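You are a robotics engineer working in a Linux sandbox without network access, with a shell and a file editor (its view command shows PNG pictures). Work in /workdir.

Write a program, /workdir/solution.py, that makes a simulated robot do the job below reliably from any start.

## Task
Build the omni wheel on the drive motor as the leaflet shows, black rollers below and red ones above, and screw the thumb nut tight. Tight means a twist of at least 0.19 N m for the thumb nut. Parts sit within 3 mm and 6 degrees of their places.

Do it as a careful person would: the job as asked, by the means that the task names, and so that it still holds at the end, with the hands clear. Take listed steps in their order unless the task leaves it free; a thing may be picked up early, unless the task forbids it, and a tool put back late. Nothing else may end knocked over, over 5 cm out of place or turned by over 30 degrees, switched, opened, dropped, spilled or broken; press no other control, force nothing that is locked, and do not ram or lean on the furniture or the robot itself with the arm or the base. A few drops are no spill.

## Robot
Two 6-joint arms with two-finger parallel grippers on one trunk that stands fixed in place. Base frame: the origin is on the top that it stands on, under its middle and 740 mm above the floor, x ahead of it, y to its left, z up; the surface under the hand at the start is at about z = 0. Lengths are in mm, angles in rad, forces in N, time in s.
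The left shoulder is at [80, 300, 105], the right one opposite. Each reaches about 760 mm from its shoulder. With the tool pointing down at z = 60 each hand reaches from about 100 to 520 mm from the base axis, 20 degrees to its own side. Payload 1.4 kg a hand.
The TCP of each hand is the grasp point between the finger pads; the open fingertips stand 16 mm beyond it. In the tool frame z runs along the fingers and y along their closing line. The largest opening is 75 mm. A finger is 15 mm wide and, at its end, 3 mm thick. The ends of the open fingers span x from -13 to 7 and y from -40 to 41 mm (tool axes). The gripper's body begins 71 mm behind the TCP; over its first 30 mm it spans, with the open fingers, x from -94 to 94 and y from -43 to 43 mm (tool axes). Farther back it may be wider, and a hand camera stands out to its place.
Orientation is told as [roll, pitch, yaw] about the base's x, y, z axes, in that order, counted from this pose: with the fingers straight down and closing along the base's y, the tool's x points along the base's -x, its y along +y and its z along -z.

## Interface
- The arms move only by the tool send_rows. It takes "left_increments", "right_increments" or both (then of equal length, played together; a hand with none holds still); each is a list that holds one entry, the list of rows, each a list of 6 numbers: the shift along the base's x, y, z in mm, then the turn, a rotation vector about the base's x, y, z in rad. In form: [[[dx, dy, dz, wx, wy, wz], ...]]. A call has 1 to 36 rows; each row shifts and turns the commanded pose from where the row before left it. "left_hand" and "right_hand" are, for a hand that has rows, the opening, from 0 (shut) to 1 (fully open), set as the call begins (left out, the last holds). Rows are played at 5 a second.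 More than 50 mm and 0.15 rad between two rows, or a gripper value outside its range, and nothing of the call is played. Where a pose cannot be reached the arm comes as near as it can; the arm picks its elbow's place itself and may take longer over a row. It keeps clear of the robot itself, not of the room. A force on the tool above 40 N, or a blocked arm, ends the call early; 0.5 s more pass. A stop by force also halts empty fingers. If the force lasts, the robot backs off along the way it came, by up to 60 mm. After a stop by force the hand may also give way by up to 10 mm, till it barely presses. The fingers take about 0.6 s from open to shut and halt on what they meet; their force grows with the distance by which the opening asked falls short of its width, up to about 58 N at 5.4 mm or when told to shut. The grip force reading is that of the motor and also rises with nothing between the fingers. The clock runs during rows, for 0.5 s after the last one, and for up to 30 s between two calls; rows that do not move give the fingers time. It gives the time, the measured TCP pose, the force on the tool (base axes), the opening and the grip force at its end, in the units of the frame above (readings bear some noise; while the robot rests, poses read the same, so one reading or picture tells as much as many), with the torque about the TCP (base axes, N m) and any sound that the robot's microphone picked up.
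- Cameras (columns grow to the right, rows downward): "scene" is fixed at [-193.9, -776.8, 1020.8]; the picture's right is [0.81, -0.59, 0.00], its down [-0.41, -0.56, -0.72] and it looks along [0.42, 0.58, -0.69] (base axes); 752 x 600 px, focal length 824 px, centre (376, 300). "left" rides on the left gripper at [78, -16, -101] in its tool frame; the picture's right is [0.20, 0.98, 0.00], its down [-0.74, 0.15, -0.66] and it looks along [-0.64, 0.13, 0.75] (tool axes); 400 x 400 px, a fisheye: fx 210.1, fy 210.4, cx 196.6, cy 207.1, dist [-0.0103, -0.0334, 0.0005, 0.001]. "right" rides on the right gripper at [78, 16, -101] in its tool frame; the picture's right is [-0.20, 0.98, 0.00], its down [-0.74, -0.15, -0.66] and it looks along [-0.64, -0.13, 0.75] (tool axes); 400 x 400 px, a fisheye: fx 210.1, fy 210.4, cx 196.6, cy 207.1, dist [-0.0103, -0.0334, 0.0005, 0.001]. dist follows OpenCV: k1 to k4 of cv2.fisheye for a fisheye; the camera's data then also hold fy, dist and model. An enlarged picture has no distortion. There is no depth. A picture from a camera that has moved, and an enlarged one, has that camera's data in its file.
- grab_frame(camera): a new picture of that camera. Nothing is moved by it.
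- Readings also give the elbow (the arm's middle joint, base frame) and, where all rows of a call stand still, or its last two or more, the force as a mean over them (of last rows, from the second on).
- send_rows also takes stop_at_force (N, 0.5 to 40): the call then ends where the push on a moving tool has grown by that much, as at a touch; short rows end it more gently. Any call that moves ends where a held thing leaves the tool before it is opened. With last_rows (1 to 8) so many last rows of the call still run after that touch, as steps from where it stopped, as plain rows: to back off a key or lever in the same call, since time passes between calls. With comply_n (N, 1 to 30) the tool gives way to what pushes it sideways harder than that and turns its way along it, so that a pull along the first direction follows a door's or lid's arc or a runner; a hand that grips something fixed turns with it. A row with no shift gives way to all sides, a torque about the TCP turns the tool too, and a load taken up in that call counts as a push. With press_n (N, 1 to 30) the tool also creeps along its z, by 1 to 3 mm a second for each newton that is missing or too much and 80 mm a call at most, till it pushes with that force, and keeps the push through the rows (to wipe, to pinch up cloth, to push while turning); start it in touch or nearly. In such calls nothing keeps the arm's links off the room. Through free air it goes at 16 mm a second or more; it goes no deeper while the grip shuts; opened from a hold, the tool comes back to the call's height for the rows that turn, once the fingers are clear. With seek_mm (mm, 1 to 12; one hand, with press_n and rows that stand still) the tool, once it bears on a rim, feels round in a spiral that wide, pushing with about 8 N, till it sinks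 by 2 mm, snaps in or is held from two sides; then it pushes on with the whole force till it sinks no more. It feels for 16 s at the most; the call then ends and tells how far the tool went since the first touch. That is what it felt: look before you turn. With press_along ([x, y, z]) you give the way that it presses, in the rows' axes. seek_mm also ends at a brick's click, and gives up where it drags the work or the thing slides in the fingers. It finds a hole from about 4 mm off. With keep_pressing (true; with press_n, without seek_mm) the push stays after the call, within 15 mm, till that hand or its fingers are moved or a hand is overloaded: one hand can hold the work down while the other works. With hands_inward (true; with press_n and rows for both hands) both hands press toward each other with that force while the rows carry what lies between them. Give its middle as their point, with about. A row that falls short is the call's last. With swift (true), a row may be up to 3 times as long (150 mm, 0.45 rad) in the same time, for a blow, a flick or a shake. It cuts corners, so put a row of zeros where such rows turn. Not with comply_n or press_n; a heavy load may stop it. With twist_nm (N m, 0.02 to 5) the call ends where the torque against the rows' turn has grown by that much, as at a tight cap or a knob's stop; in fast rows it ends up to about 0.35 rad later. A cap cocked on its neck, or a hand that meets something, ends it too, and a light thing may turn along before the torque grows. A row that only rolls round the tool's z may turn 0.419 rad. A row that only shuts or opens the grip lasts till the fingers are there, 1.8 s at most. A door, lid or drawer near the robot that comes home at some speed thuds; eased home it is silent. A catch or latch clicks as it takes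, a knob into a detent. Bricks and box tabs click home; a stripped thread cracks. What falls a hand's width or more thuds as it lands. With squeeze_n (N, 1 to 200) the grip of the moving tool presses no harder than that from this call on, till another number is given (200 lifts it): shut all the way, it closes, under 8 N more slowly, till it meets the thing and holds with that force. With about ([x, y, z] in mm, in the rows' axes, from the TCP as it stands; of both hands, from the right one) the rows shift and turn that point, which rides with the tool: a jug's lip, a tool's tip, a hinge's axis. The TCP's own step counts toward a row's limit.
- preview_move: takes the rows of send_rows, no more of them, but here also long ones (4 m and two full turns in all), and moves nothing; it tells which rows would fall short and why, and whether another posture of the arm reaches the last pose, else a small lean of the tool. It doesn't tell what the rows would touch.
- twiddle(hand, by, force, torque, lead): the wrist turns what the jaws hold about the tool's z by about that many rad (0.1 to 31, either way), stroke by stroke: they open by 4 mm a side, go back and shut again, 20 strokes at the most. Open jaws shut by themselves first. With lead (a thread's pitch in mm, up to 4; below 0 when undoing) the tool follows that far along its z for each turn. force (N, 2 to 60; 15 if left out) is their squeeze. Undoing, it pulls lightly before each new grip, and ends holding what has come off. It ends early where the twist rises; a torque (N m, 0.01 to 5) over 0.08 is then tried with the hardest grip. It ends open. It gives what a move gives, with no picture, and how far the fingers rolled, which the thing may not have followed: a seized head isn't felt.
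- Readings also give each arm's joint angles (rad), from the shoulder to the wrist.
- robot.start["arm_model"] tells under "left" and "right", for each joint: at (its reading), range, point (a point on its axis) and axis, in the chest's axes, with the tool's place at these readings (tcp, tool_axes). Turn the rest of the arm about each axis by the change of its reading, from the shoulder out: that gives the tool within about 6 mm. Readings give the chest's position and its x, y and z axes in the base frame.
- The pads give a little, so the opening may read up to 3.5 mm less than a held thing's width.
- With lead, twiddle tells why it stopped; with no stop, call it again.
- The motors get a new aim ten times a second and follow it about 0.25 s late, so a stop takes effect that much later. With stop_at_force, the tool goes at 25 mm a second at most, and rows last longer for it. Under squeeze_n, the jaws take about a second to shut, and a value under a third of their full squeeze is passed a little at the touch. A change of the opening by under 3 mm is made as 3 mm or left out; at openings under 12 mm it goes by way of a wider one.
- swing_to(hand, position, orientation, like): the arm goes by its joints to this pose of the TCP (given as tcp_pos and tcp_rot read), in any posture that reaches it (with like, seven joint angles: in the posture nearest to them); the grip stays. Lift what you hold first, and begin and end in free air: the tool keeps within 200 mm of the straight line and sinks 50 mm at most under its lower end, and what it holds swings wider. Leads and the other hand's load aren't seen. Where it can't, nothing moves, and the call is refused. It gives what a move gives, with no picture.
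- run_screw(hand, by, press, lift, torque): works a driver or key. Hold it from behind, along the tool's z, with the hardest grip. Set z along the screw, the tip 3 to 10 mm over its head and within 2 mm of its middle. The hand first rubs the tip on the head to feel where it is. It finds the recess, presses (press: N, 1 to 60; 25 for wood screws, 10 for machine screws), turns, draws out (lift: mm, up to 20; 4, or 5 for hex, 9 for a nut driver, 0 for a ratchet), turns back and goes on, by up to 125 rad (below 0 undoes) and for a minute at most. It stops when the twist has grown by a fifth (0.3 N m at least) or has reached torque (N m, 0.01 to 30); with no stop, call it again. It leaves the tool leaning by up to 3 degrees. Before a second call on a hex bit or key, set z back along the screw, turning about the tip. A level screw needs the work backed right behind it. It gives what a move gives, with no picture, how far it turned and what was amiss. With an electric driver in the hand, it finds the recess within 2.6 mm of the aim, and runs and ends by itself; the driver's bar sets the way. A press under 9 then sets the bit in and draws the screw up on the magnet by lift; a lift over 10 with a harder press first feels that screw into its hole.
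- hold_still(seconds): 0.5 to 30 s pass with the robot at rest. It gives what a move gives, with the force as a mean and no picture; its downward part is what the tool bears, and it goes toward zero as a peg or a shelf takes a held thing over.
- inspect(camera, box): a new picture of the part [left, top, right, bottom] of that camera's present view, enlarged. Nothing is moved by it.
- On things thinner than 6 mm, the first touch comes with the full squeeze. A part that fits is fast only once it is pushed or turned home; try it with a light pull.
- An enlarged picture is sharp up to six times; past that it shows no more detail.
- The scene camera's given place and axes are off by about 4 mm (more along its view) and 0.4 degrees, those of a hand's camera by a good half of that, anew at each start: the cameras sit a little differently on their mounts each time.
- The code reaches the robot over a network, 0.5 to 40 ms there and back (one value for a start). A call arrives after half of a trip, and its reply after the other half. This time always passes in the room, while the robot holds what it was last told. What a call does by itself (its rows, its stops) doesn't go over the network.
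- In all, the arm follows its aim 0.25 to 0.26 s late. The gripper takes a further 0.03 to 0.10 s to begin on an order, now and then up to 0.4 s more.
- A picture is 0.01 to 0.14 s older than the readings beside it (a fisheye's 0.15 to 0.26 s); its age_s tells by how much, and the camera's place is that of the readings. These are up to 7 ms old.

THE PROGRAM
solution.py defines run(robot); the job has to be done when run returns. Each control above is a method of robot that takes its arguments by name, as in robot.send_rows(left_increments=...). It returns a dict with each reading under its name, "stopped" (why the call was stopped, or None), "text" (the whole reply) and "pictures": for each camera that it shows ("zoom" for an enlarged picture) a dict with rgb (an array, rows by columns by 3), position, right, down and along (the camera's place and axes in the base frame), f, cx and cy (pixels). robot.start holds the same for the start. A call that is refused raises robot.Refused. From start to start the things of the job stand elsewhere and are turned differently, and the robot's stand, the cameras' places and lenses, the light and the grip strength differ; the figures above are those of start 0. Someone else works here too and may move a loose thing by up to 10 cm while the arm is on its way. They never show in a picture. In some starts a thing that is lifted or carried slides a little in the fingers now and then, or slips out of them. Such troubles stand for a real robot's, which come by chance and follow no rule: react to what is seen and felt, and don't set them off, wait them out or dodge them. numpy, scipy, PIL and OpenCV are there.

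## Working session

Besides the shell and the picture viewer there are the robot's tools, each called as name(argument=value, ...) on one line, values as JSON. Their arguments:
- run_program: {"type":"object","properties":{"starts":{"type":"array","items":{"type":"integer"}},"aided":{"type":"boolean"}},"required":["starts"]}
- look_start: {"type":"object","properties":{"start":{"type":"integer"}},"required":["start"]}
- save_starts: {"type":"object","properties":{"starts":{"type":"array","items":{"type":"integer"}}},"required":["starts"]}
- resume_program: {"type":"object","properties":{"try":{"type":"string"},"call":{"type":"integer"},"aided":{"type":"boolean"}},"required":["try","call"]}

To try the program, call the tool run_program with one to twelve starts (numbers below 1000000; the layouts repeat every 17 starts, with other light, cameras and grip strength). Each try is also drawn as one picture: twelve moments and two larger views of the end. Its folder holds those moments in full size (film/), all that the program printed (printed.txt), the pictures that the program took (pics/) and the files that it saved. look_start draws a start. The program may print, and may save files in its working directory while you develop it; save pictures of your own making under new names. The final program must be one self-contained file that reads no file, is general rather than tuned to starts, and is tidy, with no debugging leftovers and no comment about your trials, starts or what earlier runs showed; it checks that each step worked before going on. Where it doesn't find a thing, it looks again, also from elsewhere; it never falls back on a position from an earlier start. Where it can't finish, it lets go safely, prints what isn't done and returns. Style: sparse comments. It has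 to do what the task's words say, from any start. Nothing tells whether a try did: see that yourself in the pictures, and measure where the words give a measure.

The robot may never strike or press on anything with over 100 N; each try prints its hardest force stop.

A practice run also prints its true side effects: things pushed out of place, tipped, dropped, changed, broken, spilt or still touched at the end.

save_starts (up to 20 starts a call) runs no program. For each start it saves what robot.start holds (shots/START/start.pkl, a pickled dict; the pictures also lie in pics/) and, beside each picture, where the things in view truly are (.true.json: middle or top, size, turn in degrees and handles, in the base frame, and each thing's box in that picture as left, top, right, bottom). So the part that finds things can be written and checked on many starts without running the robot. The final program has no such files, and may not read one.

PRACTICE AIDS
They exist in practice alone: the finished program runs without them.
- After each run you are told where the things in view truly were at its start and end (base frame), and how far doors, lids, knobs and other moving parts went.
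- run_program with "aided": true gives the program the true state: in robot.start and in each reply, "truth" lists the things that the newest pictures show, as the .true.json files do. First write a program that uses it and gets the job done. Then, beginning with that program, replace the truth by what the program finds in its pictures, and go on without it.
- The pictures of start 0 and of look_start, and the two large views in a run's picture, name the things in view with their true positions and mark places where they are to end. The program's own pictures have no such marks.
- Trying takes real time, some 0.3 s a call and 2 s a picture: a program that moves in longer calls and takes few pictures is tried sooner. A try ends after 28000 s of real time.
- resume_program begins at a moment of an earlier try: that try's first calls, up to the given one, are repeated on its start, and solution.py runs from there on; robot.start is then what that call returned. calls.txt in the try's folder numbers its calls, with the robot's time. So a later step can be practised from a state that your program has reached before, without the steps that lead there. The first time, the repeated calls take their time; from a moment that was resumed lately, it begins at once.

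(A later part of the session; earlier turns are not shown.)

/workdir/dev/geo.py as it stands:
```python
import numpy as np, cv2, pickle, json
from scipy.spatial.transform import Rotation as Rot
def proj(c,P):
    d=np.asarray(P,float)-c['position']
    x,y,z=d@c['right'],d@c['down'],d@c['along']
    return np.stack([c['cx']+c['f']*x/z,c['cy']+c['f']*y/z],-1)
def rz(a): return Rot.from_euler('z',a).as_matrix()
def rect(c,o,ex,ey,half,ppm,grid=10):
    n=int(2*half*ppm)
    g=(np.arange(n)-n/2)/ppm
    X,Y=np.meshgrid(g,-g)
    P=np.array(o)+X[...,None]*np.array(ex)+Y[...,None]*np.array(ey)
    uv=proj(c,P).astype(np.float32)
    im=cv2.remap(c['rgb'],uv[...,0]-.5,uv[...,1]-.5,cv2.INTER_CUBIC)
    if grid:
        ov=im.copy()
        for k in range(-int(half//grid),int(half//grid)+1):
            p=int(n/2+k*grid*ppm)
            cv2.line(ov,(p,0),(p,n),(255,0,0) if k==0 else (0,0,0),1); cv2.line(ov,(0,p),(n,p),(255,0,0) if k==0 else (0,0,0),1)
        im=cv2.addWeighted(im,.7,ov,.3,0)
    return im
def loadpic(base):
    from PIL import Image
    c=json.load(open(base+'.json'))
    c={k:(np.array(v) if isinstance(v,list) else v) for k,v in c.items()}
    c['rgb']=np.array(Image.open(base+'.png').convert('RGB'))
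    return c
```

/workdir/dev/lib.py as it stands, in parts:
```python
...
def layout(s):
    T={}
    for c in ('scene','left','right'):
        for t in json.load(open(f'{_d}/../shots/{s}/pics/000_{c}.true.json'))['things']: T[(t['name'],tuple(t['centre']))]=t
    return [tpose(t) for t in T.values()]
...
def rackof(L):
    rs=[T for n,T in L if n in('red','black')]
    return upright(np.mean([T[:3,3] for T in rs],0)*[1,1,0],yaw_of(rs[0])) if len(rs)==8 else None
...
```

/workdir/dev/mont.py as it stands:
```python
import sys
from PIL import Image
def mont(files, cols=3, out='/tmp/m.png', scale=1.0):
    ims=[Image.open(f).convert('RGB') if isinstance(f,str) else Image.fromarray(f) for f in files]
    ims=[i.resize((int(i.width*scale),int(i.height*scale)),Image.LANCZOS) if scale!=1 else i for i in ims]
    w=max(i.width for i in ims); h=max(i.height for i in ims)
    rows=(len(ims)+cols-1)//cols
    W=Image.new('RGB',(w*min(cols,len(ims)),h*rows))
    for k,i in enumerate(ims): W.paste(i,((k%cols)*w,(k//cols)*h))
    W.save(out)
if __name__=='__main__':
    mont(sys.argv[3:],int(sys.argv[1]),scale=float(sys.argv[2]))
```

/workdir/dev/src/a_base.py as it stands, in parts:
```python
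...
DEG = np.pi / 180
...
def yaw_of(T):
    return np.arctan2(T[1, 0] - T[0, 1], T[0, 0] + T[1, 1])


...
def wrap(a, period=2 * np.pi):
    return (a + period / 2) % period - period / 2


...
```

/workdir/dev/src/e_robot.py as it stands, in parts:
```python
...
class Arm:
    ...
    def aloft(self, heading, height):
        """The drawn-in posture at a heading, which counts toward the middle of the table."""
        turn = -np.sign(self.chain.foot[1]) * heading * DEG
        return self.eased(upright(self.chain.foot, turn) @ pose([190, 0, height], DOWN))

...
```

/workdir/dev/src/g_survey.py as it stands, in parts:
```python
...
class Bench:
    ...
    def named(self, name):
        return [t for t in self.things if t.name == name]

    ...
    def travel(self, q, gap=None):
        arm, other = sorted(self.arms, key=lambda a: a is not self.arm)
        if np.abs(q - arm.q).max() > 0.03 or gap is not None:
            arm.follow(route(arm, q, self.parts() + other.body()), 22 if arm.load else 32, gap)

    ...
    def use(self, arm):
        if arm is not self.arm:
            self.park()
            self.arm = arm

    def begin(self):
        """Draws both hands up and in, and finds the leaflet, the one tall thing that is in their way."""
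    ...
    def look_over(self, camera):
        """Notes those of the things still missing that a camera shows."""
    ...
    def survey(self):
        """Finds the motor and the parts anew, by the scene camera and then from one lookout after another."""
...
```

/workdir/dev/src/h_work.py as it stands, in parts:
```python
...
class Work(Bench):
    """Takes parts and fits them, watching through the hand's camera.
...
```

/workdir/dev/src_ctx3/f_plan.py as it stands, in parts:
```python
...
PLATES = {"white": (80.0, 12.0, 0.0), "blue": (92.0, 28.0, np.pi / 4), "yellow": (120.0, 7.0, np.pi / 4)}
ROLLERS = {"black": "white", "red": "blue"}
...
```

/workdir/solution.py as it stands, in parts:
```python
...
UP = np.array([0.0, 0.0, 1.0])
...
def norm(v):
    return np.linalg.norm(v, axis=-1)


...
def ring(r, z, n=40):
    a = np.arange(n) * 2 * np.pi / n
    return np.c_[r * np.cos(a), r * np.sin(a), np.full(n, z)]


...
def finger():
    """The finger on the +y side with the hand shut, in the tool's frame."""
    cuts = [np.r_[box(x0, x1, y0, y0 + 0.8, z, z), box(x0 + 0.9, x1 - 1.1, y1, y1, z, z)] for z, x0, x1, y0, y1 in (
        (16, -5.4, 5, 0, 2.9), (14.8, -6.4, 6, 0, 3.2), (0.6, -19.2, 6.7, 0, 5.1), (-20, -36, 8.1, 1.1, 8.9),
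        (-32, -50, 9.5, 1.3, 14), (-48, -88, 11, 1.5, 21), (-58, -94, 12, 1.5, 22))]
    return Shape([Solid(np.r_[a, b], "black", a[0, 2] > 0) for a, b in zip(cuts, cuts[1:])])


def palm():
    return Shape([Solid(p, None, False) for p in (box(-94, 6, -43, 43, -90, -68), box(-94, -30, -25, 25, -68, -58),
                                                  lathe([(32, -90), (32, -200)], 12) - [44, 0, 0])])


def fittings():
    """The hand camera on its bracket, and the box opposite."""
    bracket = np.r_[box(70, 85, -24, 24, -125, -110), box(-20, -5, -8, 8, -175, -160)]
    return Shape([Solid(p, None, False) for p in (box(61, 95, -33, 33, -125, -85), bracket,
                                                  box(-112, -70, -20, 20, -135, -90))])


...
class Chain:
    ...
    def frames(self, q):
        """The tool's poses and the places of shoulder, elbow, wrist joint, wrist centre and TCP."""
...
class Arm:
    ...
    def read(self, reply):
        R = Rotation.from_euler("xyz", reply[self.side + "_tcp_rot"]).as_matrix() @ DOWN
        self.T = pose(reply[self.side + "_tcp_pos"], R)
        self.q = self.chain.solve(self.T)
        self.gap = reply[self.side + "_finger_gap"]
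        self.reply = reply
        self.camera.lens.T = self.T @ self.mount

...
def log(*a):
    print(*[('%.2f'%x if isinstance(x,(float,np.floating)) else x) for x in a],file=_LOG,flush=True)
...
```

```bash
            raise Setback("the nut does not go on the shaft")
        arm.follow(self.screw_path(arm.held(), inv(arm.load.T), 45 * DEG, 0.13, 1.5)[1:], 30)
        self.let_go(pose((THREAD_TOP + 0.2) * UP))

    def snug(self, path):
        """Turns the nut in short steps with the hardest grip; True once the wrist feels it tight."""
        arm, twists = self.arm, []
        arm.grip(0, 6, squeeze_n=200)
        for a, b in zip(path, path[1:]):
            arm.play([b + LAG * np.clip((b - a) / 0.002, -1, 1)] * 2)
            twists.append(arm.twist)
            log('twist', arm.twist, (arm.q - b) * 1e3)
            if twists[-1] > TIGHT or len(twists) > 2 and min(twists[-3:]) > 0.8 * TIGHT:
                return True
        return False

    def tighten(self):
        """Screws the nut down stroke by stroke, with a light grip till it is nearly home."""
        nut, = self.fitted("nut")
        room = self.room(self.motor[:3, 3])
        sweeps = [(best_sweep(arm, self.motor, tool, room, OPENING["nut"][1]), c, arm, tool) for c, arm, tool in self.options("nut")]
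        (_, turn, angle), _, arm, tool = min(sweeps, key=lambda s: s[0][0] + s[1])
        if turn is None:
            raise Setback("no hand can turn the nut")
        log('SWEEP', arm.side, angle / DEG, np.arccos(-tool[2, 2]) / DEG)
        self.use(arm)
        self.travel(arm.eased(shifted(self.motor @ nut.T @ turn @ tool, 45 * UP)), OPENING["nut"][0])
        self.find_wheel()
        self.close_in("nut", self.see("nut", self.seen @ nut.T @ turn, spread(5, 3)), tool, (20, 0, 0))
        self.find_wheel()
        for stroke in range(int(16 * np.pi / angle)):
            lies, found, _ = self.locate(nut, spread(2, 2))
            log('nut at', lies[:3, 3], found.score, 'yaw', yaw_of(self.seen) / DEG)
            if found.score < 0.45:
                raise Setback("the nut is out of sight")
            nut.T = pose(lies[2, 3] * UP)
            X = self.seen @ nut.T @ turn
            error = offset(X @ tool, arm.T)
            if norm(error[:3]) > 2:
                arm.trim(arm.T[:3, 3], error[:3])
            if nut.place[2] > NUT_SEAT + 1.9 and not self.failures:
                path = self.screw_path(X, tool, angle, 0.13, 1.5 * (nut.place[2] > THREAD_TOP - 1.5))
                arm.follow(path[1:], 45, 0, wait=4, squeeze_n=15)
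            else:
                self.tight = self.snug(self.screw_path(X, tool, angle, 0.1))
            arm.grip(OPENING["nut"][1], 4)
            if self.tight:
                break
            back = self.screw_path(X, tool, angle, 0.13)
            arm.follow(back[-2::-1], 45)
        arm.glide(shifted(arm.T, 25 * UP), 8)
        lies, found, _ = self.locate(nut, spread(2, 2))
        log('nut ends', lies[:3, 3], found.score, 'yaw', yaw_of(self.seen) / DEG)
        self.tight = self.tight and lies[2, 3] < NUT_SEAT + 2
        if not self.tight:
            raise Setback("the nut does not go home")

    def add(self, name):
        """Takes a part of this kind, unless a hand holds one, and fits it."""
        places = self.free_seats(name)
        self.use(max(self.arms, key=lambda arm: (bool(arm.load), arm is self.arm)))
        if not self.arm.load:
            plan = max((self.choose(name, seat) for seat in places), key=lambda p: p.cost)
            plan = plan if plan.arm else self.choose(name, None)
            if not plan.arm:
                raise Setback("no " + name + " part is in sight and in reach")
            log('PLAN', name, plan.cost, plan.arm.side, 'pitch', np.arccos(-plan.tool[2, 2]) / DEG, plan.tool[:3, 3], plan.seat is not None and plan.seat[:3, 3])
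            self.use(plan.arm)
            self.take(plan)
            places.sort(key=lambda seat: seat is not plan.seat)
        room = self.room(self.motor[:3, 3])
        for seat in places:
            turn = self.hold_at_seat(self.arm, name, seat, inv(self.arm.load.T), room)[1]
            if turn is not None:
                return (self.fit_plate if name in PLATES else self.fit_roller if name in ROLLERS else self.fit_nut)(seat, turn)
        self.set_down()
        raise Moved("the " + name + " needs another hold")

    def back_off(self):
        """Notes whether the part is still held, and lifts the hand clear."""
        arm = self.arm
        arm.grip(None, 2)
        if arm.load and arm.gap < WIDTH[arm.load.name] - 12:
            arm.load = None
        if not arm.load:
            arm.grip(arm.gap + 10, 3)
        arm.glide(shifted(arm.T, 45 * UP), 10)
E
cat > src/z_main.py <<'E'


# ---------------------------------------------------------------- the job

def build(work, refused):
    """Does one step after another; after a setback it backs off, looks again and goes on."""
    trouble, fresh = None, False
    for _ in range(60):
        try:
            if trouble:
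                work.back_off()
            if not work.named("leaflet"):
                work.begin()
            if work.motor is None or trouble and not (fresh and isinstance(trouble, Moved)):
                work.survey()
                fresh = True
            if work.arm.load and work.failures > 2:
                work.set_down()
            if not work.due():
                return work.tighten()
            work.add(work.due())
            trouble, fresh, work.failures = None, False, 0
        except (Setback, refused) as error:
            print("Setback:", str(error)[:120])
            trouble = error
            work.failures += 1
            if work.failures > 7:
                return


def run(robot):
    work = Work(robot)
    build(work, robot.Refused)
    for work.arm in sorted(work.arms, key=lambda arm: arm is not work.arm):
        for step in ([work.set_down] if work.arm.load else []) + [work.back_off, work.park]:
            try:
                step()
            except (Setback, robot.Refused) as error:
                print("Setback:", str(error)[:120])
    missing = [f"{count - len(work.fitted(name))} {name}" for name, count in STEPS.items() if len(work.fitted(name)) < count]
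    if work.tight:
        print("The wheel is built and the nut is tight.")
    else:
        print("Not done: the nut is not tight; parts not fitted:", ", ".join(missing) or "none")
E
sed -i 's/^import functools/import collections\nimport functools/' src/a_base.py
sed -i 's/^PIN_DEPTH, NUT_SEAT, PITCH = 3.5, 127.0, 1.5/PIN_DEPTH, THREAD_TOP, NUT_SEAT, PITCH = 3.5, 136.0, 127.0, 1.5/' src/f_plan.py
cat > build.py <<'E'
"""build.py            final program (debug lines stripped)
build.py dbg [extra]  with exp/dbg.py logging (and extra files at the end)"""
import glob,sys,os,re
d=os.path.dirname(os.path.abspath(__file__))
src=''.join(open(f).read() for f in sorted(glob.glob(d+'/src/[a-z]_*.py')))
if len(sys.argv)==1: src=re.sub(r'(?m)^ *log\(.*\n','',src)
else: src+=''.join(open(f).read() for f in [d+'/exp/dbg.py']+sys.argv[2:])
open(d+'/../solution.py','w').write(src.rstrip()+'\n')
E
python3 - <<'E'
s=open('exp/dbg.py').read()
s=s.replace("v.tint,v.k),open","v.tint,v.k,v.fixed),open").replace("else 'PALM')","else 'PALM' if s is PALM else 'LINK' if s is LINK else 'SHEET' if s is SHEET else 'FITTINGS')")
s=s[:s.index('_follow0=')]+'''_sb=Setback.__init__
def _sbi(self,*a): log('SETBACK',*a); _sb(self,*a)
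Setback.__init__=_sbi
_lock0=lock_on
def lock_on(view,name,starts,blockers=(),riders=()):
    f=_lock0(view,name,starts,blockers,riders)
    pickle.dump((getattr(view,'n',-1),name,starts,[(_nm(s),L) for s,L in blockers],[(_nm(s),L) for s,L in riders],f.T,f.score),_LOCK); _LOCK.flush(); return f
_LOCK=open('locks.pkl','wb')
_survey0=Bench.survey
def _survey(self):
    t=time.process_time(); _survey0(self)
    log('SURVEY','%.0fs'%(time.process_time()-t),'motor',self.motor[:2,3],yaw_of(self.motor)/DEG,*[(x.name,x.place.round(),round(yaw_of(x.T)/DEG)) for x in self.things[1:]])
    pickle.dump((self.motor,[(x.name,x.T) for x in self.things]),open('survey%d.pkl'%_N[0],'wb'))
Bench.survey=_survey
'''
open('exp/dbg.py','w').write(s)
s=open('lib.py').read().replace("def mkview(rgb,T,f,c,tint,k=None):\n    v=View.__new__(View);","def mkview(rgb,T,f,c,tint,k=None,fixed=False):\n    v=View.__new__(View); v.fixed=fixed;").replace("I4=np.eye(4)","I4=np.eye(4)\ndef log(*a): pass\ndef o6(x): return np.r_[x[:3],np.array(x[3:])/DEG]")
open('lib.py','w').write(s)
s=open('show.py').read().replace("PALM=PALM)","PALM=PALM,LINK=LINK,SHEET=SHEET,FITTINGS=FITTINGS)"); open('show.py','w').write(s)
E
cat > p3.py <<'E'
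# offline planning check on all layouts (true poses)
from lib import *
import sys
class R: 
    Refused=KeyError
for s in map(int,sys.argv[1:]):
    r=R(); r.start=startof(s); w=Work(r); L=layout(s); t0=time.time()
    for n,T in L:
        if n=='motor': w.motor=T
        elif n in SHAPES: w.things.append(Thing(n,T))
    if not w.named('rack'): w.things.append(Thing('rack',rackof(L)))
    for a in w.arms: a.q=a.aloft(-25,320); a.T=a.chain.forward(a.q)
    out=[]
    def go(q):
        other=[a for a in w.arms if a is not w.arm][0]
        try: route(w.arm,q,w.parts()+other.body())
        except Setback: out.append('NOROUTE')
        w.arm.q=q; w.arm.T=w.arm.chain.forward(q)
    while w.due():
        n=w.due(); p=max((w.choose(n,S) for S in w.free_seats(n)),key=lambda p:p.cost)
        if not p.arm: out.append(n+' NONE'); w.wheel.append(Thing(n,w.free_seats(n)[0])); continue
        if p.arm is not w.arm: go(w.arm.aloft(-25,320)); w.arm=p.arm
        a=w.arm; a.gap=OPENING[n][0]; G=p.thing.T@p.turn@p.tool; go(a.eased(shifted(G,55*UP)))
        w.things.remove(p.thing); a.load=Thing(n,inv(p.tool)); a.gap=WIDTH[n]; a.q=a.eased(shifted(G,40*UP))
        turn=w.hold_at_seat(a,n,p.seat,p.tool,w.room(w.motor[:3,3]))[1]; S=p.seat@turn if n in ROLLERS else pose(140*UP)@turn
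        go(a.raised(a.chain.solve(w.motor@S@p.tool),168-S[2,3]+7*(n in ROLLERS))); a.load=None; w.wheel.append(Thing(n,p.seat))
        out.append('%s%s%.0f/%.0f'%(n[:2],a.side[0].upper(),np.arcsin(p.tool[2,0]*-1 if 0 else -p.tool[2,0])/DEG,p.cost))
    print(s,*out,'%.0fs'%(time.time()-t0),flush=True)
E
(python3 p3.py 0 2 4 6 8 10 12 14 16 > /tmp/a.txt 2>&1 & python3 p3.py 1 3 5 7 9 11 13 15 > /tmp/b.txt 2>&1; wait; cat /tmp/a.txt /tmp/b.txt)
```

```text
0 whL20/0 blR10/1 blR10/0 blR10/0 blR10/0 blL20/1 reR15/2 reR10/0 reR10/0 reR10/0 yeL20/1 nuL25/1 14s
2 whL15/0 blL10/0 blL10/0 blL25/1 blL30/1 blL15/0 reL10/0 reL15/0 reL20/1 reL25/1 yeL15/0 nuL10/0 11s
4 whL15/0 blR15/2 blR10/0 blR10/0 blR10/0 NOROUTE NOROUTE blR20/0 reR15/1 reR15/0 reR10/0 reR10/0 yeR15/0 nuR20/0 12s
6 whL15/0 blL10/0 blL10/0 blL25/1 blL30/2 blL15/0 reR15/1 reL10/1 reL25/1 reR10/1 yeL15/1 nuL25/1 10s
8 whL30/1 blR10/1 blR10/0 blR10/0 blR10/0 blL30/2 reR15/1 reR10/0 reR10/0 reR10/0 yeL30/2 nuR15/1 13s
10 whL35/1 blL35/4 blR25/2 blL15/1 blL10/0 blL50/4 reR45/4 reL25/2 reL25/1 reL5/0 yeR50/6 nuR45/5 14s
12 whL15/0 blR10/1 blR25/5 blR10/0 blR10/0 blL20/1 reR15/2 reR15/0 reR10/0 reR10/0 yeL20/1 nuL20/1 14s
14 whL20/0 blR10/1 blR10/0 blR10/0 blR10/0 blL25/2 reR15/1 reR10/0 reR10/0 reR10/0 yeL20/1 nuL30/1 14s
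16 whL15/0 blL15/1 blL35/2 blR15/1 blR10/0 blL20/1 reR15/1 reL15/1 reR30/2 reR10/0 yeL15/1 nuR30/2 14s
1 whL15/1 blL15/0 blR10/1 blR10/0 blR10/0 blL15/1 reL25/1 reR15/1 reR10/0 reR10/0 yeL15/1 nuL20/0 14s
3 whL25/0 blR10/1 blR10/0 blR10/0 blL40/4 blL30/1 reR10/1 reR10/0 reR10/0 reR5/1 yeR25/0 nuR15/0 14s
5 whR15/1 blR10/0 blR10/0 blR10/0 blR10/0 blL35/2 reR15/2 reR10/0 reR10/0 reR10/0 yeR35/1 nuR20/0 13s
7 whL15/0 blL10/0 blL35/2 blL35/3 blR10/1 blL15/1 reL10/1 reL25/1 reR25/2 reR10/0 yeL15/1 nuL15/0 14s
9 whL15/0 blL30/1 blR15/1 blR10/0 blR10/0 blL20/1 reR20/1 reL30/2 reR15/1 reR10/0 yeL15/1 nuL25/1 12s
11 whL15/0 blL20/1 blL10/1 blR10/1 blR10/0 blL20/1 reR10/1 reR15/1 reR15/0 reR10/0 yeL15/1 nuL25/1 11s
13 whL25/1 blR10/1 blR10/0 blR10/0 blR10/0 blL20/1 reR10/1 reR10/0 reR10/0 reR10/0 yeL15/1 nuL25/1 9s
15 whL30/1 blR25/2 blL50/10 blR20/1 blR10/0 blL40/3 reL45/8 reR40/4 reR15/0 reR15/0 yeL35/2 nuL40/3 17s
```

```bash
cd /workdir/dev; cat > sub.py <<'E'
def sub(f,a,b):
    f=f if '/' in f else __import__('glob').glob('/workdir/dev/src/'+f+'_*.py')[0]
    s=open(f).read(); assert s.count(a)==1,(f,s.count(a),a); open(f,'w').write(s.replace(a,b))
E
python3 - <<'E'
from sub import sub
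sub('e','''        """How much farther the hand is from the arm's own column and upper arm than it has to be."""
        T, joints = self.chain.frames(q)
        P = np.einsum("nij,pj->npi", T[:, :3, :3], BULK) + T[:, None, :3, 3]
        foot, room = self.chain.foot[None], []
        for a, b, least in ((foot, foot + 105 * UP, 78), (joints[:, 0], joints[:, 1], 60)):
            d, link = P - a[:, None], (b - a)[:, None]
            along = np.clip((d * link).sum(2) / (link * link).sum(2), 0, 1)
            room.append(norm(d - along[..., None] * link).min(1) - least)
        return np.minimum(*room)
''','''        """Room to spare between the hand and the arm's own column and upper arm, and between the arm and the mast."""
        T, joints = self.chain.frames(q)
        hand = np.einsum("nij,pj->npi", T[:, :3, :3], BULK) + T[:, None, :3, 3]
        links = np.concatenate([np.linspace(joints[:, k], joints[:, k + 1], 8, axis=1) for k in range(3)], 1)
        foot, room = self.chain.foot[None], []
        for P, a, b, least in ((hand, foot, foot + 105 * UP, 78), (hand, joints[:, 0], joints[:, 1], 60),
                               (links, MAST[:1], MAST[1:], 85)):
            d, axis = P - a[:, None], (b - a)[:, None]
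            along = np.clip((d * axis).sum(2) / (axis * axis).sum(2), 0, 1)
            room.append(norm(d - along[..., None] * axis).min(1) - least)
        return np.min(room, 0)
''')
sub('b','''FINGER, PALM, FITTINGS = finger(), palm(), fittings()
''','''MAST = np.array([[0.0, 0, 60], [-165, 0, 540]])
FINGER, PALM, FITTINGS = finger(), palm(), fittings()
''')
sub('b','''np.r_[ring(24, 60, 8), ring(24, 540, 8) - [165, 0, 0]]''','''np.concatenate([ring(24, 0, 8) + end for end in MAST])''')
E
python3 p3.py 4 15
cat > exp/e12.py <<'E'
def run(robot):
    w=Work(robot); w.begin(); w.survey()
    # every default lookout on its own, to test the hand cameras
    for side,h in ((0,35),(1,35)):
        w.use(w.arms[side]); w.travel(w.arm.aloft(h,260),75)
        keep=w.things,w.motor; w.things=w.named('mast')+w.named('leaflet'); w.motor=None
        log('SOLO',side,h); w.look_over(w.arm.camera)
        pickle.dump((w.motor,[(x.name,x.T) for x in w.things]),open('solo%d.pkl'%side,'wb')); w.things,w.motor=keep
E
python3 build.py dbg 2>/dev/null; sed -i 's/sys.argv\[2:\]/sys.argv[2:]/' build.py; python3 build.py dbg exp/e12.py; python3 -c "import ast;ast.parse(open('../solution.py').read())"
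```

```text
4 whL15/0 blR15/2 blR10/0 blR10/0 blR10/0 blL20/1 reR15/1 reR15/1 reR10/0 reR10/0 yeR15/0 nuR20/0 14s
15 whL30/1 blR25/2 blL50/10 blR20/1 blR10/0 blL40/3 reL45/8 reR40/4 reR15/0 reR15/0 yeL35/2 nuL40/3 16s
```

run_program(starts=[18,21,22,26,27,30], aided=true)

```text
start 18: the program ran to its end; ended at 47 s after 51 calls; force stops 0; side effects: none; picture: runs/017_start18/film.png
truly, at the start (base frame, mm): drive motor middle [309.0, 23.0, 72.0], turned 68.0 degrees; white star plate middle [156.0, 171.0, 6.0], turned 179.0 degrees; blue star plate middle [428.0, 455.0, 26.0], turned 125.0 degrees; yellow star plate middle [431.0, 244.0, 18.0], turned -90.0 degrees; black roller middle [251.0, -147.0, 22.0], turned -98.0 degrees; black roller middle [289.0, -243.0, 22.0], turned -98.0 degrees; black roller middle [350.0, -160.0, 22.0], turned -98.0 degrees; black roller middle [388.0, -256.0, 22.0], turned -98.0 degrees; red roller middle [239.0, -236.0, 22.0], turned -98.0 degrees; red roller middle [301.0, -153.0, 22.0], turned -98.0 degrees; red roller middle [338.0, -249.0, 22.0], turned -98.0 degrees; red roller middle [400.0, -166.0, 22.0], turned -98.0 degrees; thumb nut middle [459.0, 20.0, 8.0], turned 80.0 degrees; round block middle [431.0, 244.0, 7.0], turned -90.0 degrees; round block middle [310.0, 240.0, 7.0], turned -90.0 degrees; roller rack middle [320.0, -201.0, 13.0], turned -98.0 degrees
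truly, at the end (base frame, mm): drive motor middle [309.0, 23.0, 72.0], turned 68.0 degrees; white star plate middle [156.0, 171.0, 6.0], turned 179.0 degrees; blue star plate middle [428.0, 455.0, 26.0], turned 125.0 degrees; yellow star plate middle [431.0, 244.0, 18.0], turned -90.0 degrees; black roller middle [251.0, -147.0, 22.0], turned -98.0 degrees; black roller middle [289.0, -243.0, 22.0], turned -98.0 degrees; black roller middle [350.0, -160.0, 22.0], turned -98.0 degrees; black roller middle [388.0, -256.0, 22.0], turned -98.0 degrees; red roller middle [239.0, -236.0, 22.0], turned -98.0 degrees; red roller middle [301.0, -153.0, 22.0], turned -98.0 degrees; red roller middle [338.0, -249.0, 22.0], turned -98.0 degrees; red roller middle [400.0, -166.0, 22.0], turned -98.0 degrees; thumb nut middle [459.0, 20.0, 8.0], turned 80.0 degrees; roller rack middle [320.0, -201.0, 13.0], turned -98.0 degrees; round block middle [310.0, 240.0, 7.0], turned -90.0 degrees; round block middle [468.0, 447.0, 7.0], turned -60.0 degrees

start 21: the program ran to its end; ended at 71 s after 64 calls; force stops 0; side effects: none; picture: runs/017_start21/film.png
truly, at the start (base frame, mm): drive motor middle [318.0, 1.0, 72.0], turned 115.0 degrees; white star plate middle [183.0, -111.0, 6.0], turned 69.0 degrees; blue star plate middle [-150.0, 103.0, 24.0], turned 131.0 degrees; yellow star plate middle [173.0, 175.0, 18.0], turned -59.0 degrees; black roller middle [332.0, -287.0, 22.0], turned -20.0 degrees; black roller middle [434.0, -270.0, 22.0], turned -20.0 degrees; black roller middle [366.0, -193.0, 22.0], turned -20.0 degrees; black roller middle [468.0, -176.0, 22.0], turned -20.0 degrees; red roller middle [417.0, -317.0, 22.0], turned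 -20.0 degrees; red roller middle [349.0, -240.0, 22.0], turned -20.0 degrees; red roller middle [451.0, -223.0, 22.0], turned -20.0 degrees; red roller middle [383.0, -146.0, 22.0], turned -20.0 degrees; thumb nut middle [471.0, -55.0, 8.0], turned 11.0 degrees; roller rack middle [400.0, -231.0, 13.0], turned -20.0 degrees; wheel leaflet middle [404.0, 284.0, 133.0], turned -44.0 degrees; round block middle [173.0, 175.0, 7.0], turned -59.0 degrees
truly, at the end (base frame, mm): drive motor middle [318.0, 1.0, 72.0], turned 115.0 degrees; white star plate middle [183.0, -111.0, 6.0], turned 69.0 degrees; blue star plate middle [-150.0, 103.0, 24.0], turned 131.0 degrees; yellow star plate middle [173.0, 175.0, 18.0], turned -59.0 degrees; black roller middle [332.0, -287.0, 22.0], turned -20.0 degrees; black roller middle [434.0, -270.0, 22.0], turned -20.0 degrees; black roller middle [366.0, -193.0, 22.0], turned -20.0 degrees; black roller middle [468.0, -176.0, 22.0], turned -20.0 degrees; red roller middle [417.0, -317.0, 22.0], turned -20.0 degrees; red roller middle [349.0, -240.0, 22.0], turned -20.0 degrees; red roller middle [451.0, -223.0, 22.0], turned -20.0 degrees; red roller middle [383.0, -146.0, 22.0], turned -20.0 degrees; thumb nut middle [471.0, -55.0, 8.0], turned 11.0 degrees; wheel leaflet middle [404.0, 284.0, 133.0], turned -44.0 degrees; roller rack middle [400.0, -231.0, 13.0], turned -20.0 degrees; round block middle [173.0, 175.0, 7.0], turned -59.0 degrees

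start 22: the program ran to its end; ended at 50 s after 59 calls; force stops 0; side effects: none; picture: runs/017_start22/film.png
truly, at the start (base frame, mm): drive motor middle [370.0, -104.0, 72.0], turned -84.0 degrees; white star plate middle [140.0, -36.0, 6.0], turned 113.0 degrees; blue star plate middle [263.0, 366.0, 23.0], turned -50.0 degrees; yellow star plate middle [412.0, 167.0, 18.0], turned -63.0 degrees; black roller middle [227.0, -261.0, 22.0], turned -88.0 degrees; black roller middle [280.0, -350.0, 22.0], turned -88.0 degrees; black roller middle [327.0, -258.0, 22.0], turned -88.0 degrees; black roller middle [380.0, -347.0, 22.0], turned -88.0 degrees; red roller middle [230.0, -351.0, 22.0], turned -88.0 degrees; red roller middle [277.0, -260.0, 22.0], turned -88.0 degrees; red roller middle [330.0, -348.0, 22.0], turned -88.0 degrees; red roller middle [377.0, -257.0, 22.0], turned -88.0 degrees; thumb nut middle [432.0, 48.0, 8.0], turned 113.0 degrees; roller rack middle [304.0, -304.0, 13.0], turned -88.0 degrees; round block middle [412.0, 167.0, 7.0], turned -63.0 degrees; round block middle [227.0, 319.0, 7.0], turned -109.0 degrees
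truly, at the end (base frame, mm): drive motor middle [370.0, -104.0, 72.0], turned -84.0 degrees; white star plate middle [140.0, -36.0, 6.0], turned 113.0 degrees; blue star plate middle [263.0, 366.0, 23.0], turned -50.0 degrees; yellow star plate middle [412.0, 167.0, 18.0], turned -63.0 degrees; black roller middle [227.0, -261.0, 22.0], turned -88.0 degrees; black roller middle [280.0, -350.0, 22.0], turned -88.0 degrees; black roller middle [327.0, -258.0, 22.0], turned -88.0 degrees; black roller middle [380.0, -347.0, 22.0], turned -88.0 degrees; red roller middle [230.0, -351.0, 22.0], turned -88.0 degrees; red roller middle [277.0, -260.0, 22.0], turned -88.0 degrees; red roller middle [330.0, -348.0, 22.0], turned -88.0 degrees; red roller middle [377.0, -257.0, 22.0], turned -88.0 degrees; thumb nut middle [432.0, 48.0, 8.0], turned 113.0 degrees; roller rack middle [304.0, -304.0, 13.0], turned -88.0 degrees; round block middle [227.0, 319.0, 7.0], turned -109.0 degrees; round block middle [260.0, 140.0, 7.0], turned -90.0 degrees

start 26: the program ran to its end; ended at 50 s after 42 calls; force stops 0; side effects: none; picture: runs/017_start26/film.png
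truly, at the start (base frame, mm): drive motor middle [364.0, 22.0, 72.0], turned -72.0 degrees; white star plate middle [273.0, 182.0, 14.0], turned 102.0 degrees; blue star plate middle [206.0, 479.0, 14.0], turned 134.0 degrees; yellow star plate middle [433.0, 226.0, 18.0], turned -67.0 degrees; black roller middle [251.0, -253.0, 22.0], turned -57.0 degrees; black roller middle [342.0, -302.0, 22.0], turned -57.0 degrees; black roller middle [335.0, -199.0, 22.0], turned -57.0 degrees; black roller middle [426.0, -247.0, 22.0], turned -57.0 degrees; red roller middle [300.0, -329.0, 22.0], turned -57.0 degrees; red roller middle [293.0, -226.0, 22.0], turned -57.0 degrees; red roller middle [384.0, -274.0, 22.0], turned -57.0 degrees; red roller middle [377.0, -172.0, 22.0], turned -57.0 degrees; thumb nut middle [485.0, 40.0, 8.0], turned 7.0 degrees; round block middle [433.0, 226.0, 7.0], turned -67.0 degrees; roller rack middle [339.0, -250.0, 13.0], turned -57.0 degrees; round block middle [310.0, 240.0, 7.0], turned -90.0 degrees
truly, at the end (base frame, mm): drive motor middle [364.0, 22.0, 72.0], turned -72.0 degrees; white star plate middle [273.0, 182.0, 14.0], turned 102.0 degrees; blue star plate middle [206.0, 479.0, 14.0], turned 134.0 degrees; yellow star plate middle [433.0, 226.0, 18.0], turned -67.0 degrees; black roller middle [251.0, -253.0, 22.0], turned -57.0 degrees; black roller middle [342.0, -302.0, 22.0], turned -57.0 degrees; black roller middle [335.0, -199.0, 22.0], turned -57.0 degrees; black roller middle [426.0, -247.0, 22.0], turned -57.0 degrees; red roller middle [300.0, -329.0, 22.0], turned -57.0 degrees; red roller middle [293.0, -226.0, 22.0], turned -57.0 degrees; red roller middle [384.0, -274.0, 22.0], turned -57.0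 degrees; red roller middle [377.0, -172.0, 22.0], turned -57.0 degrees; thumb nut middle [485.0, 40.0, 8.0], turned 7.0 degrees; roller rack middle [339.0, -250.0, 13.0], turned -57.0 degrees; round block middle [244.0, 399.0, 7.0], turned -111.0 degrees; round block middle [310.0, 240.0, 7.0], turned -90.0 degrees

start 27: the program ran to its end; ended at 44 s after 41 calls; force stops 0; side effects: none; picture: runs/017_start27/film.png
truly, at the start (base frame, mm): drive motor middle [481.0, 47.0, 72.0], turned 103.0 degrees; white star plate middle [413.0, -182.0, 6.0], turned -49.0 degrees; blue star plate middle [694.0, 124.0, 14.0], turned 43.0 degrees; yellow star plate middle [666.0, -149.0, 18.0], turned -172.0 degrees; black roller middle [231.0, -28.0, 22.0], turned -166.0 degrees; black roller middle [155.0, -99.0, 22.0], turned -166.0 degrees; black roller middle [255.0, -125.0, 22.0], turned -166.0 degrees; black roller middle [180.0, -196.0, 22.0], turned -166.0 degrees; red roller middle [143.0, -50.0, 22.0], turned -166.0 degrees; red roller middle [243.0, -77.0, 22.0], turned -166.0 degrees; red roller middle [167.0, -147.0, 22.0], turned -166.0 degrees; red roller middle [267.0, -174.0, 22.0], turned -166.0 degrees; thumb nut middle [536.0, -201.0, 8.0], turned -72.0 degrees; wheel leaflet middle [439.0, -389.0, 133.0], turned 179.0 degrees; roller rack middle [205.0, -112.0, 13.0], turned -166.0 degrees; round block middle [666.0, -149.0, 7.0], turned -172.0 degrees
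truly, at the end (base frame, mm): drive motor middle [481.0, 47.0, 72.0], turned 103.0 degrees; white star plate middle [413.0, -182.0, 6.0], turned -49.0 degrees; blue star plate middle [694.0, 124.0, 14.0], turned 43.0 degrees; yellow star plate middle [666.0, -149.0, 18.0], turned -172.0 degrees; black roller middle [231.0, -28.0, 22.0], turned -166.0 degrees; black roller middle [155.0, -99.0, 22.0], turned -166.0 degrees; black roller middle [255.0, -125.0, 22.0], turned -166.0 degrees; black roller middle [180.0, -196.0, 22.0], turned -166.0 degrees; red roller middle [143.0, -50.0, 22.0], turned -166.0 degrees; red roller middle [243.0, -77.0, 22.0], turned -166.0 degrees; red roller middle [167.0, -147.0, 22.0], turned -166.0 degrees; red roller middle [267.0, -174.0, 22.0], turned -166.0 degrees; thumb nut middle [536.0, -201.0, 8.0], turned -72.0 degrees; roller rack middle [205.0, -112.0, 13.0], turned -166.0 degrees; wheel leaflet middle [439.0, -389.0, 133.0], turned 179.0 degrees

start 30: the program ran to its end; ended at 44 s after 42 calls; force stops 0; side effects: none; picture: runs/017_start30/film.png
truly, at the start (base frame, mm): drive motor middle [273.0, -50.0, 72.0], turned 90.0 degrees; white star plate middle [189.0, 310.0, 6.0], turned -174.0 degrees; blue star plate middle [455.0, 383.0, 23.0], turned -82.0 degrees; yellow star plate middle [368.0, 198.0, 18.0], turned -91.0 degrees; black roller middle [259.0, -200.0, 22.0], turned -111.0 degrees; black roller middle [274.0, -302.0, 22.0], turned -111.0 degrees; black roller middle [352.0, -236.0, 22.0], turned -111.0 degrees; black roller middle [367.0, -337.0, 22.0], turned -111.0 degrees; red roller middle [227.0, -284.0, 22.0], turned -111.0 degrees; red roller middle [306.0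, -218.0, 22.0], turned -111.0 degrees; red roller middle [320.0, -320.0, 22.0], turned -111.0 degrees; red roller middle [399.0, -253.0, 22.0], turned -111.0 degrees; thumb nut middle [411.0, -108.0, 8.0], turned -144.0 degrees; round block middle [410.0, 343.0, 7.0], turned -79.0 degrees; round block middle [368.0, 198.0, 7.0], turned -91.0 degrees; roller rack middle [313.0, -269.0, 13.0], turned -111.0 degrees
truly, at the end (base frame, mm): drive motor middle [273.0, -50.0, 72.0], turned 90.0 degrees; white star plate middle [189.0, 310.0, 6.0], turned -174.0 degrees; blue star plate middle [455.0, 383.0, 23.0], turned -82.0 degrees; yellow star plate middle [368.0, 198.0, 18.0], turned -91.0 degrees; black roller middle [259.0, -200.0, 22.0], turned -111.0 degrees; black roller middle [274.0, -302.0, 22.0], turned -111.0 degrees; black roller middle [352.0, -236.0, 22.0], turned -111.0 degrees; black roller middle [367.0, -337.0, 22.0], turned -111.0 degrees; red roller middle [227.0, -284.0, 22.0], turned -111.0 degrees; red roller middle [306.0, -218.0, 22.0], turned -111.0 degrees; red roller middle [320.0, -320.0, 22.0], turned -111.0 degrees; red roller middle [399.0, -253.0, 22.0], turned -111.0 degrees; thumb nut middle [411.0, -108.0, 8.0], turned -144.0 degrees; roller rack middle [313.0, -269.0, 13.0], turned -111.0 degrees; round block middle [410.0, 343.0, 7.0], turned -79.0 degrees; round block middle [260.0, 190.0, 7.0], turned -90.0 degrees
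```

```bash
cd /workdir/dev; cat > s1.py <<'E'
# survey errors against the layout's truth
from lib import *
import sys
def err(M,things,L):
    out=[]
    for n in ['motor','white','blue','yellow','nut','rack','black','red']:
        got=[T for m,T in things if m==n]+([M] if n=='motor' and M is not None else []); tr=[T for m,T in L if m==n]
        if n=='rack': tr=[rackof(L)]
        e=[]
        for T in got:
            t=min(tr,key=lambda t:norm(t[:2,3]-T[:2,3])); e.append((norm(t[:2,3]-T[:2,3]),abs(wrap(yaw_of(T)-yaw_of(t),np.pi/2 if n in PLATES else np.pi))/DEG*(n!='nut')))
        out.append(n[:3]+(' -' if not e else '%s %.0f/%.0f'%('x%d'%len(e) if n in ROLLERS else '',*np.max(e,0))))
    return ' | '.join(out)
for d in sorted(glob.glob(f'../runs/{sys.argv[1]}_start*')):
    s=int(d.split('start')[-1]); L=layout(s%17)
    if s%17 in (6,11) or 1:
        for f in sorted(glob.glob(d+'/survey*.pkl'),key=lambda f:int(f.split('survey')[-1][:-4]))[:1]+sorted(glob.glob(d+'/solo*.pkl')):
            print(s,os.path.basename(f)[:-4],err(*pickle.load(open(f,'rb')),L))
E
python3 s1.py 017; grep -hE "^(leaflet|missing|SETBACK)" ../runs/017_*/log.txt | sed 's/np.float64//g;s/array//g' | cut -c1-200
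```

```text
18 survey26 mot 12/2 | whi 23/2 | blu 18/1 | yel 10/0 | nut 10/0 | rac 4/0 | blax4 4/0 | redx4 4/0
18 solo0 mot 12/2 | whi 23/2 | blu 17/2 | yel 22/2 | nut 10/0 | rac 13/2 | blax4 15/2 | redx4 15/2
18 solo1 mot 19/2 | whi 17/2 | blu - | yel 26/2 | nut 22/0 | rac 14/1 | blax4 16/1 | redx4 17/1
21 survey21 mot 10/0 | whi 9/0 | blu - | yel 9/0 | nut 9/0 | rac 8/0 | blax4 9/0 | redx4 9/0
21 solo0 mot 566/2 | whi 6/2 | blu - | yel 4/2 | nut 19/0 | rac 151/43 | bla - | redx2 23/1
21 solo1 mot 12/2 | whi 16/2 | blu - | yel 4/2 | nut 14/0 | rac 20/2 | blax4 23/2 | redx4 22/2
22 survey34 mot 42/2 | whi 14/3 | blu 14/1 | yel 14/3 | nut 18/0 | rac 26/3 | blax4 28/3 | redx4 28/3
22 solo0 mot 42/2 | whi 16/3 | blu 7/3 | yel 15/3 | nut 19/0 | rac 28/3 | blax4 31/3 | redx4 30/3
22 solo1 mot 7/0 | whi 11/1 | blu 6/1 | yel 4/1 | nut 6/0 | rac 15/0 | blax4 16/0 | redx4 16/0
26 survey14 mot 11/1 | whi 6/0 | blu 6/3 | yel 6/0 | nut 6/0 | rac 6/0 | blax4 7/0 | redx4 6/0
26 solo0 mot 30/3 | whi 8/3 | blu - | yel 7/3 | nut 13/0 | rac 18/3 | blax4 21/3 | redx4 22/3
26 solo1 mot - | whi - | blu - | yel 22/1 | nut 29/0 | rac 31/1 | blax4 32/1 | redx4 32/1
27 survey12 mot 5/0 | whi 4/0 | blu 2/0 | yel 3/0 | nut 3/0 | rac 4/0 | blax4 4/0 | redx4 4/0
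27 solo0 mot 44/1 | whi 13/0 | blu - | yel 12/0 | nut - | rac 13/1 | blax4 13/1 | redx4 14/1
27 solo1 mot 5/1 | whi 8/1 | blu 16/2 | yel - | nut 6/0 | rac 4/2 | blax4 6/2 | redx4 6/2
30 survey12 mot 12/0 | whi 6/0 | blu 5/1 | yel 5/0 | nut 4/0 | rac 8/0 | blax4 9/0 | redx4 9/0
30 solo0 mot 32/2 | whi - | blu - | yel 5/2 | nut 12/0 | rac 12/3 | blax3 16/3 | redx4 15/3
30 solo1 mot 14/5 | whi 16/3 | blu 33/2 | yel 20/3 | nut 21/0 | rac 22/3 | blax4 26/3 | redx4 26/3
leaflet [((0.82), ([657.,  87.]), -85), ((0.07), ([398., 311.]), 6), ((0.68), ([672.,  92.]), -89)]
missing ['white', 'blue', 'nut'] True
missing [] False
leaflet [((0.0), ([ 661., -451.]), -103), ((0.26), ([495., 246.]), -5), ((0.04), ([ 718., -469.]), -112), ((0.81), ([405., 288.]), -46), ((0.72), ([396., 277.]), -44), ((0.21), ([574.,  12.]), -116), 
missing ['blue'] False
missing ['blue'] False
missing ['blue'] False
missing ['blue'] False
missing ['blue'] False
leaflet [((0.88), ([621., -82.]), -89), ((0.32), ([ 730., -184.]), -54), ((0.16), ([ 482., -385.]), -165)]
missing ['white', 'black', 'red', 'yellow', 'nut'] True
missing [] False
leaflet [((0.9), ([665.,  90.]), -84), ((0.35), ([672., -33.]), -34), ((0.64), ([700.,  95.]), -96)]
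missing ['blue'] False
missing ['blue'] False
missing [] False
leaflet [((0.88), ([ 437., -398.]), 179), ((0.04), ([678., 375.]), 24), ((0.82), ([ 457., -387.]), -179)]
missing [] False
leaflet [((0.92), ([614.,  54.]), -87), ((0.29), ([494.,  -7.]), -42), ((0.58), ([650.,  60.]), -105)]
missing [] False
```

```bash
cd /workdir/dev; cat > s2.py <<'E'
# score distributions of survey candidates: true vs false
from lib import *
import sys,re,collections
G=collections.defaultdict(lambda:([],[]))
for d in sorted(glob.glob(f'../runs/{sys.argv[1]}_start*')):
    s=int(d.split('start')[-1]); L=layout(s%17); L+=[('rack',rackof(L))]
    for l in open(d+'/log.txt'):
        if l.startswith('PLAN'): break
        if l.startswith('search'):
            w=l.replace('[',' ').replace(']',' ').split(); cam,n=w[1:3]; m=float(w[7]); p=np.array(w[w.index('->')+1:][:2],float)
            e=min(norm(T[:2,3]-p) for k,T in L if k==n); G[(cam=='scene',n)][int(e>55)].append((int(m*100),s))
for k in sorted(G): print('scene' if k[0] else 'hand',k[1],'true',sorted(x[0] for x in G[k][0]),'false',sorted(G[k][1])[::-1][:4],len(G[k][1]))
E
python3 s2.py 017; grep -h "^seat" ../runs/017_*/log.txt | awk '{printf "%d ", $5*100} NR%8==0{print ""}'
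```

```text
hand black true [21, 28, 28, 31, 31] false [(56, 21), (48, 21), (31, 21), (21, 30)] 4
hand blue true [24, 26, 27, 38, 50, 67, 74, 80, 81, 84, 85, 85] false [(40, 26), (38, 30), (28, 30), (25, 22)] 5
hand motor true [52, 52, 56, 59, 60, 60, 61, 61, 63, 65, 65, 68, 71, 72] false [(96, 21), (33, 21), (14, 26), (8, 21)] 4
hand nut true [81, 82, 83, 84, 84, 84, 84, 85, 85, 85, 87, 88, 89] false [(41, 27), (37, 27), (36, 27)] 3
hand rack true [52, 55, 70, 71, 71, 71, 74, 74, 76, 77, 81, 82] false [(50, 21)] 1
hand red true [28, 44, 71, 71, 72] false [(41, 21)] 1
hand white true [59, 64, 64, 68, 70, 72, 72, 72, 73, 79, 80, 80] false [(17, 30), (16, 26), (16, 26), (13, 30)] 6
hand yellow true [10, 84, 86, 87, 87, 88, 89, 89, 89, 90, 91, 91, 92] false [(12, 27), (8, 27)] 2
scene black true [30] false [(32, 22), (22, 22), (21, 22)] 3
scene blue true [19, 25, 32, 42, 84, 85, 86] false [(6, 21)] 1
scene motor true [52, 65, 66, 68, 72] false [(52, 22), (31, 22), (28, 18), (3, 22)] 5
scene nut true [69, 74, 76, 80] false [(18, 22), (17, 22), (13, 22), (7, 18)] 6
scene rack true [59, 72, 79, 82, 91, 94] false [] 0
scene red true [13, 14, 14, 15] false [] 0
scene white true [0, 0, 73, 75, 82, 85] false [(18, 18), (12, 18), (2, 22), (0, 18)] 4
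scene yellow true [11, 14, 78, 90, 92, 93, 93] false [(2, 22), (2, 22)] 2
82 80 82 81 80 81 80 81 
77 73 73 74 72 72 73 76 
82 91 80 92 77 82 78 82 
79 75 79 77 82 81 78 82 
8 9 0 0 4 19 0 0 
78 74 78 74 76 78 80 77 
80 77 77 78 6 1 20 33 
70 64 67 66 69 69 69 71 
71 62 67 67 66 68 70 72 
81 79 76 81 92 82 89 77 
77 75 73 78 78 75 80 78 
78 69 75 68 75 78 75 73 
78 73 76 72 73 78 75 80 
78 76 77 76 77 78 78 77 
79 90 59 91 92 72 93 74 
78 85 77 85 76 78 73 68 
82 87 80 86 86 82 84 82 
78 77 44 63 77 74 75 67 
83 87 81 88 85 83 87 87 
```

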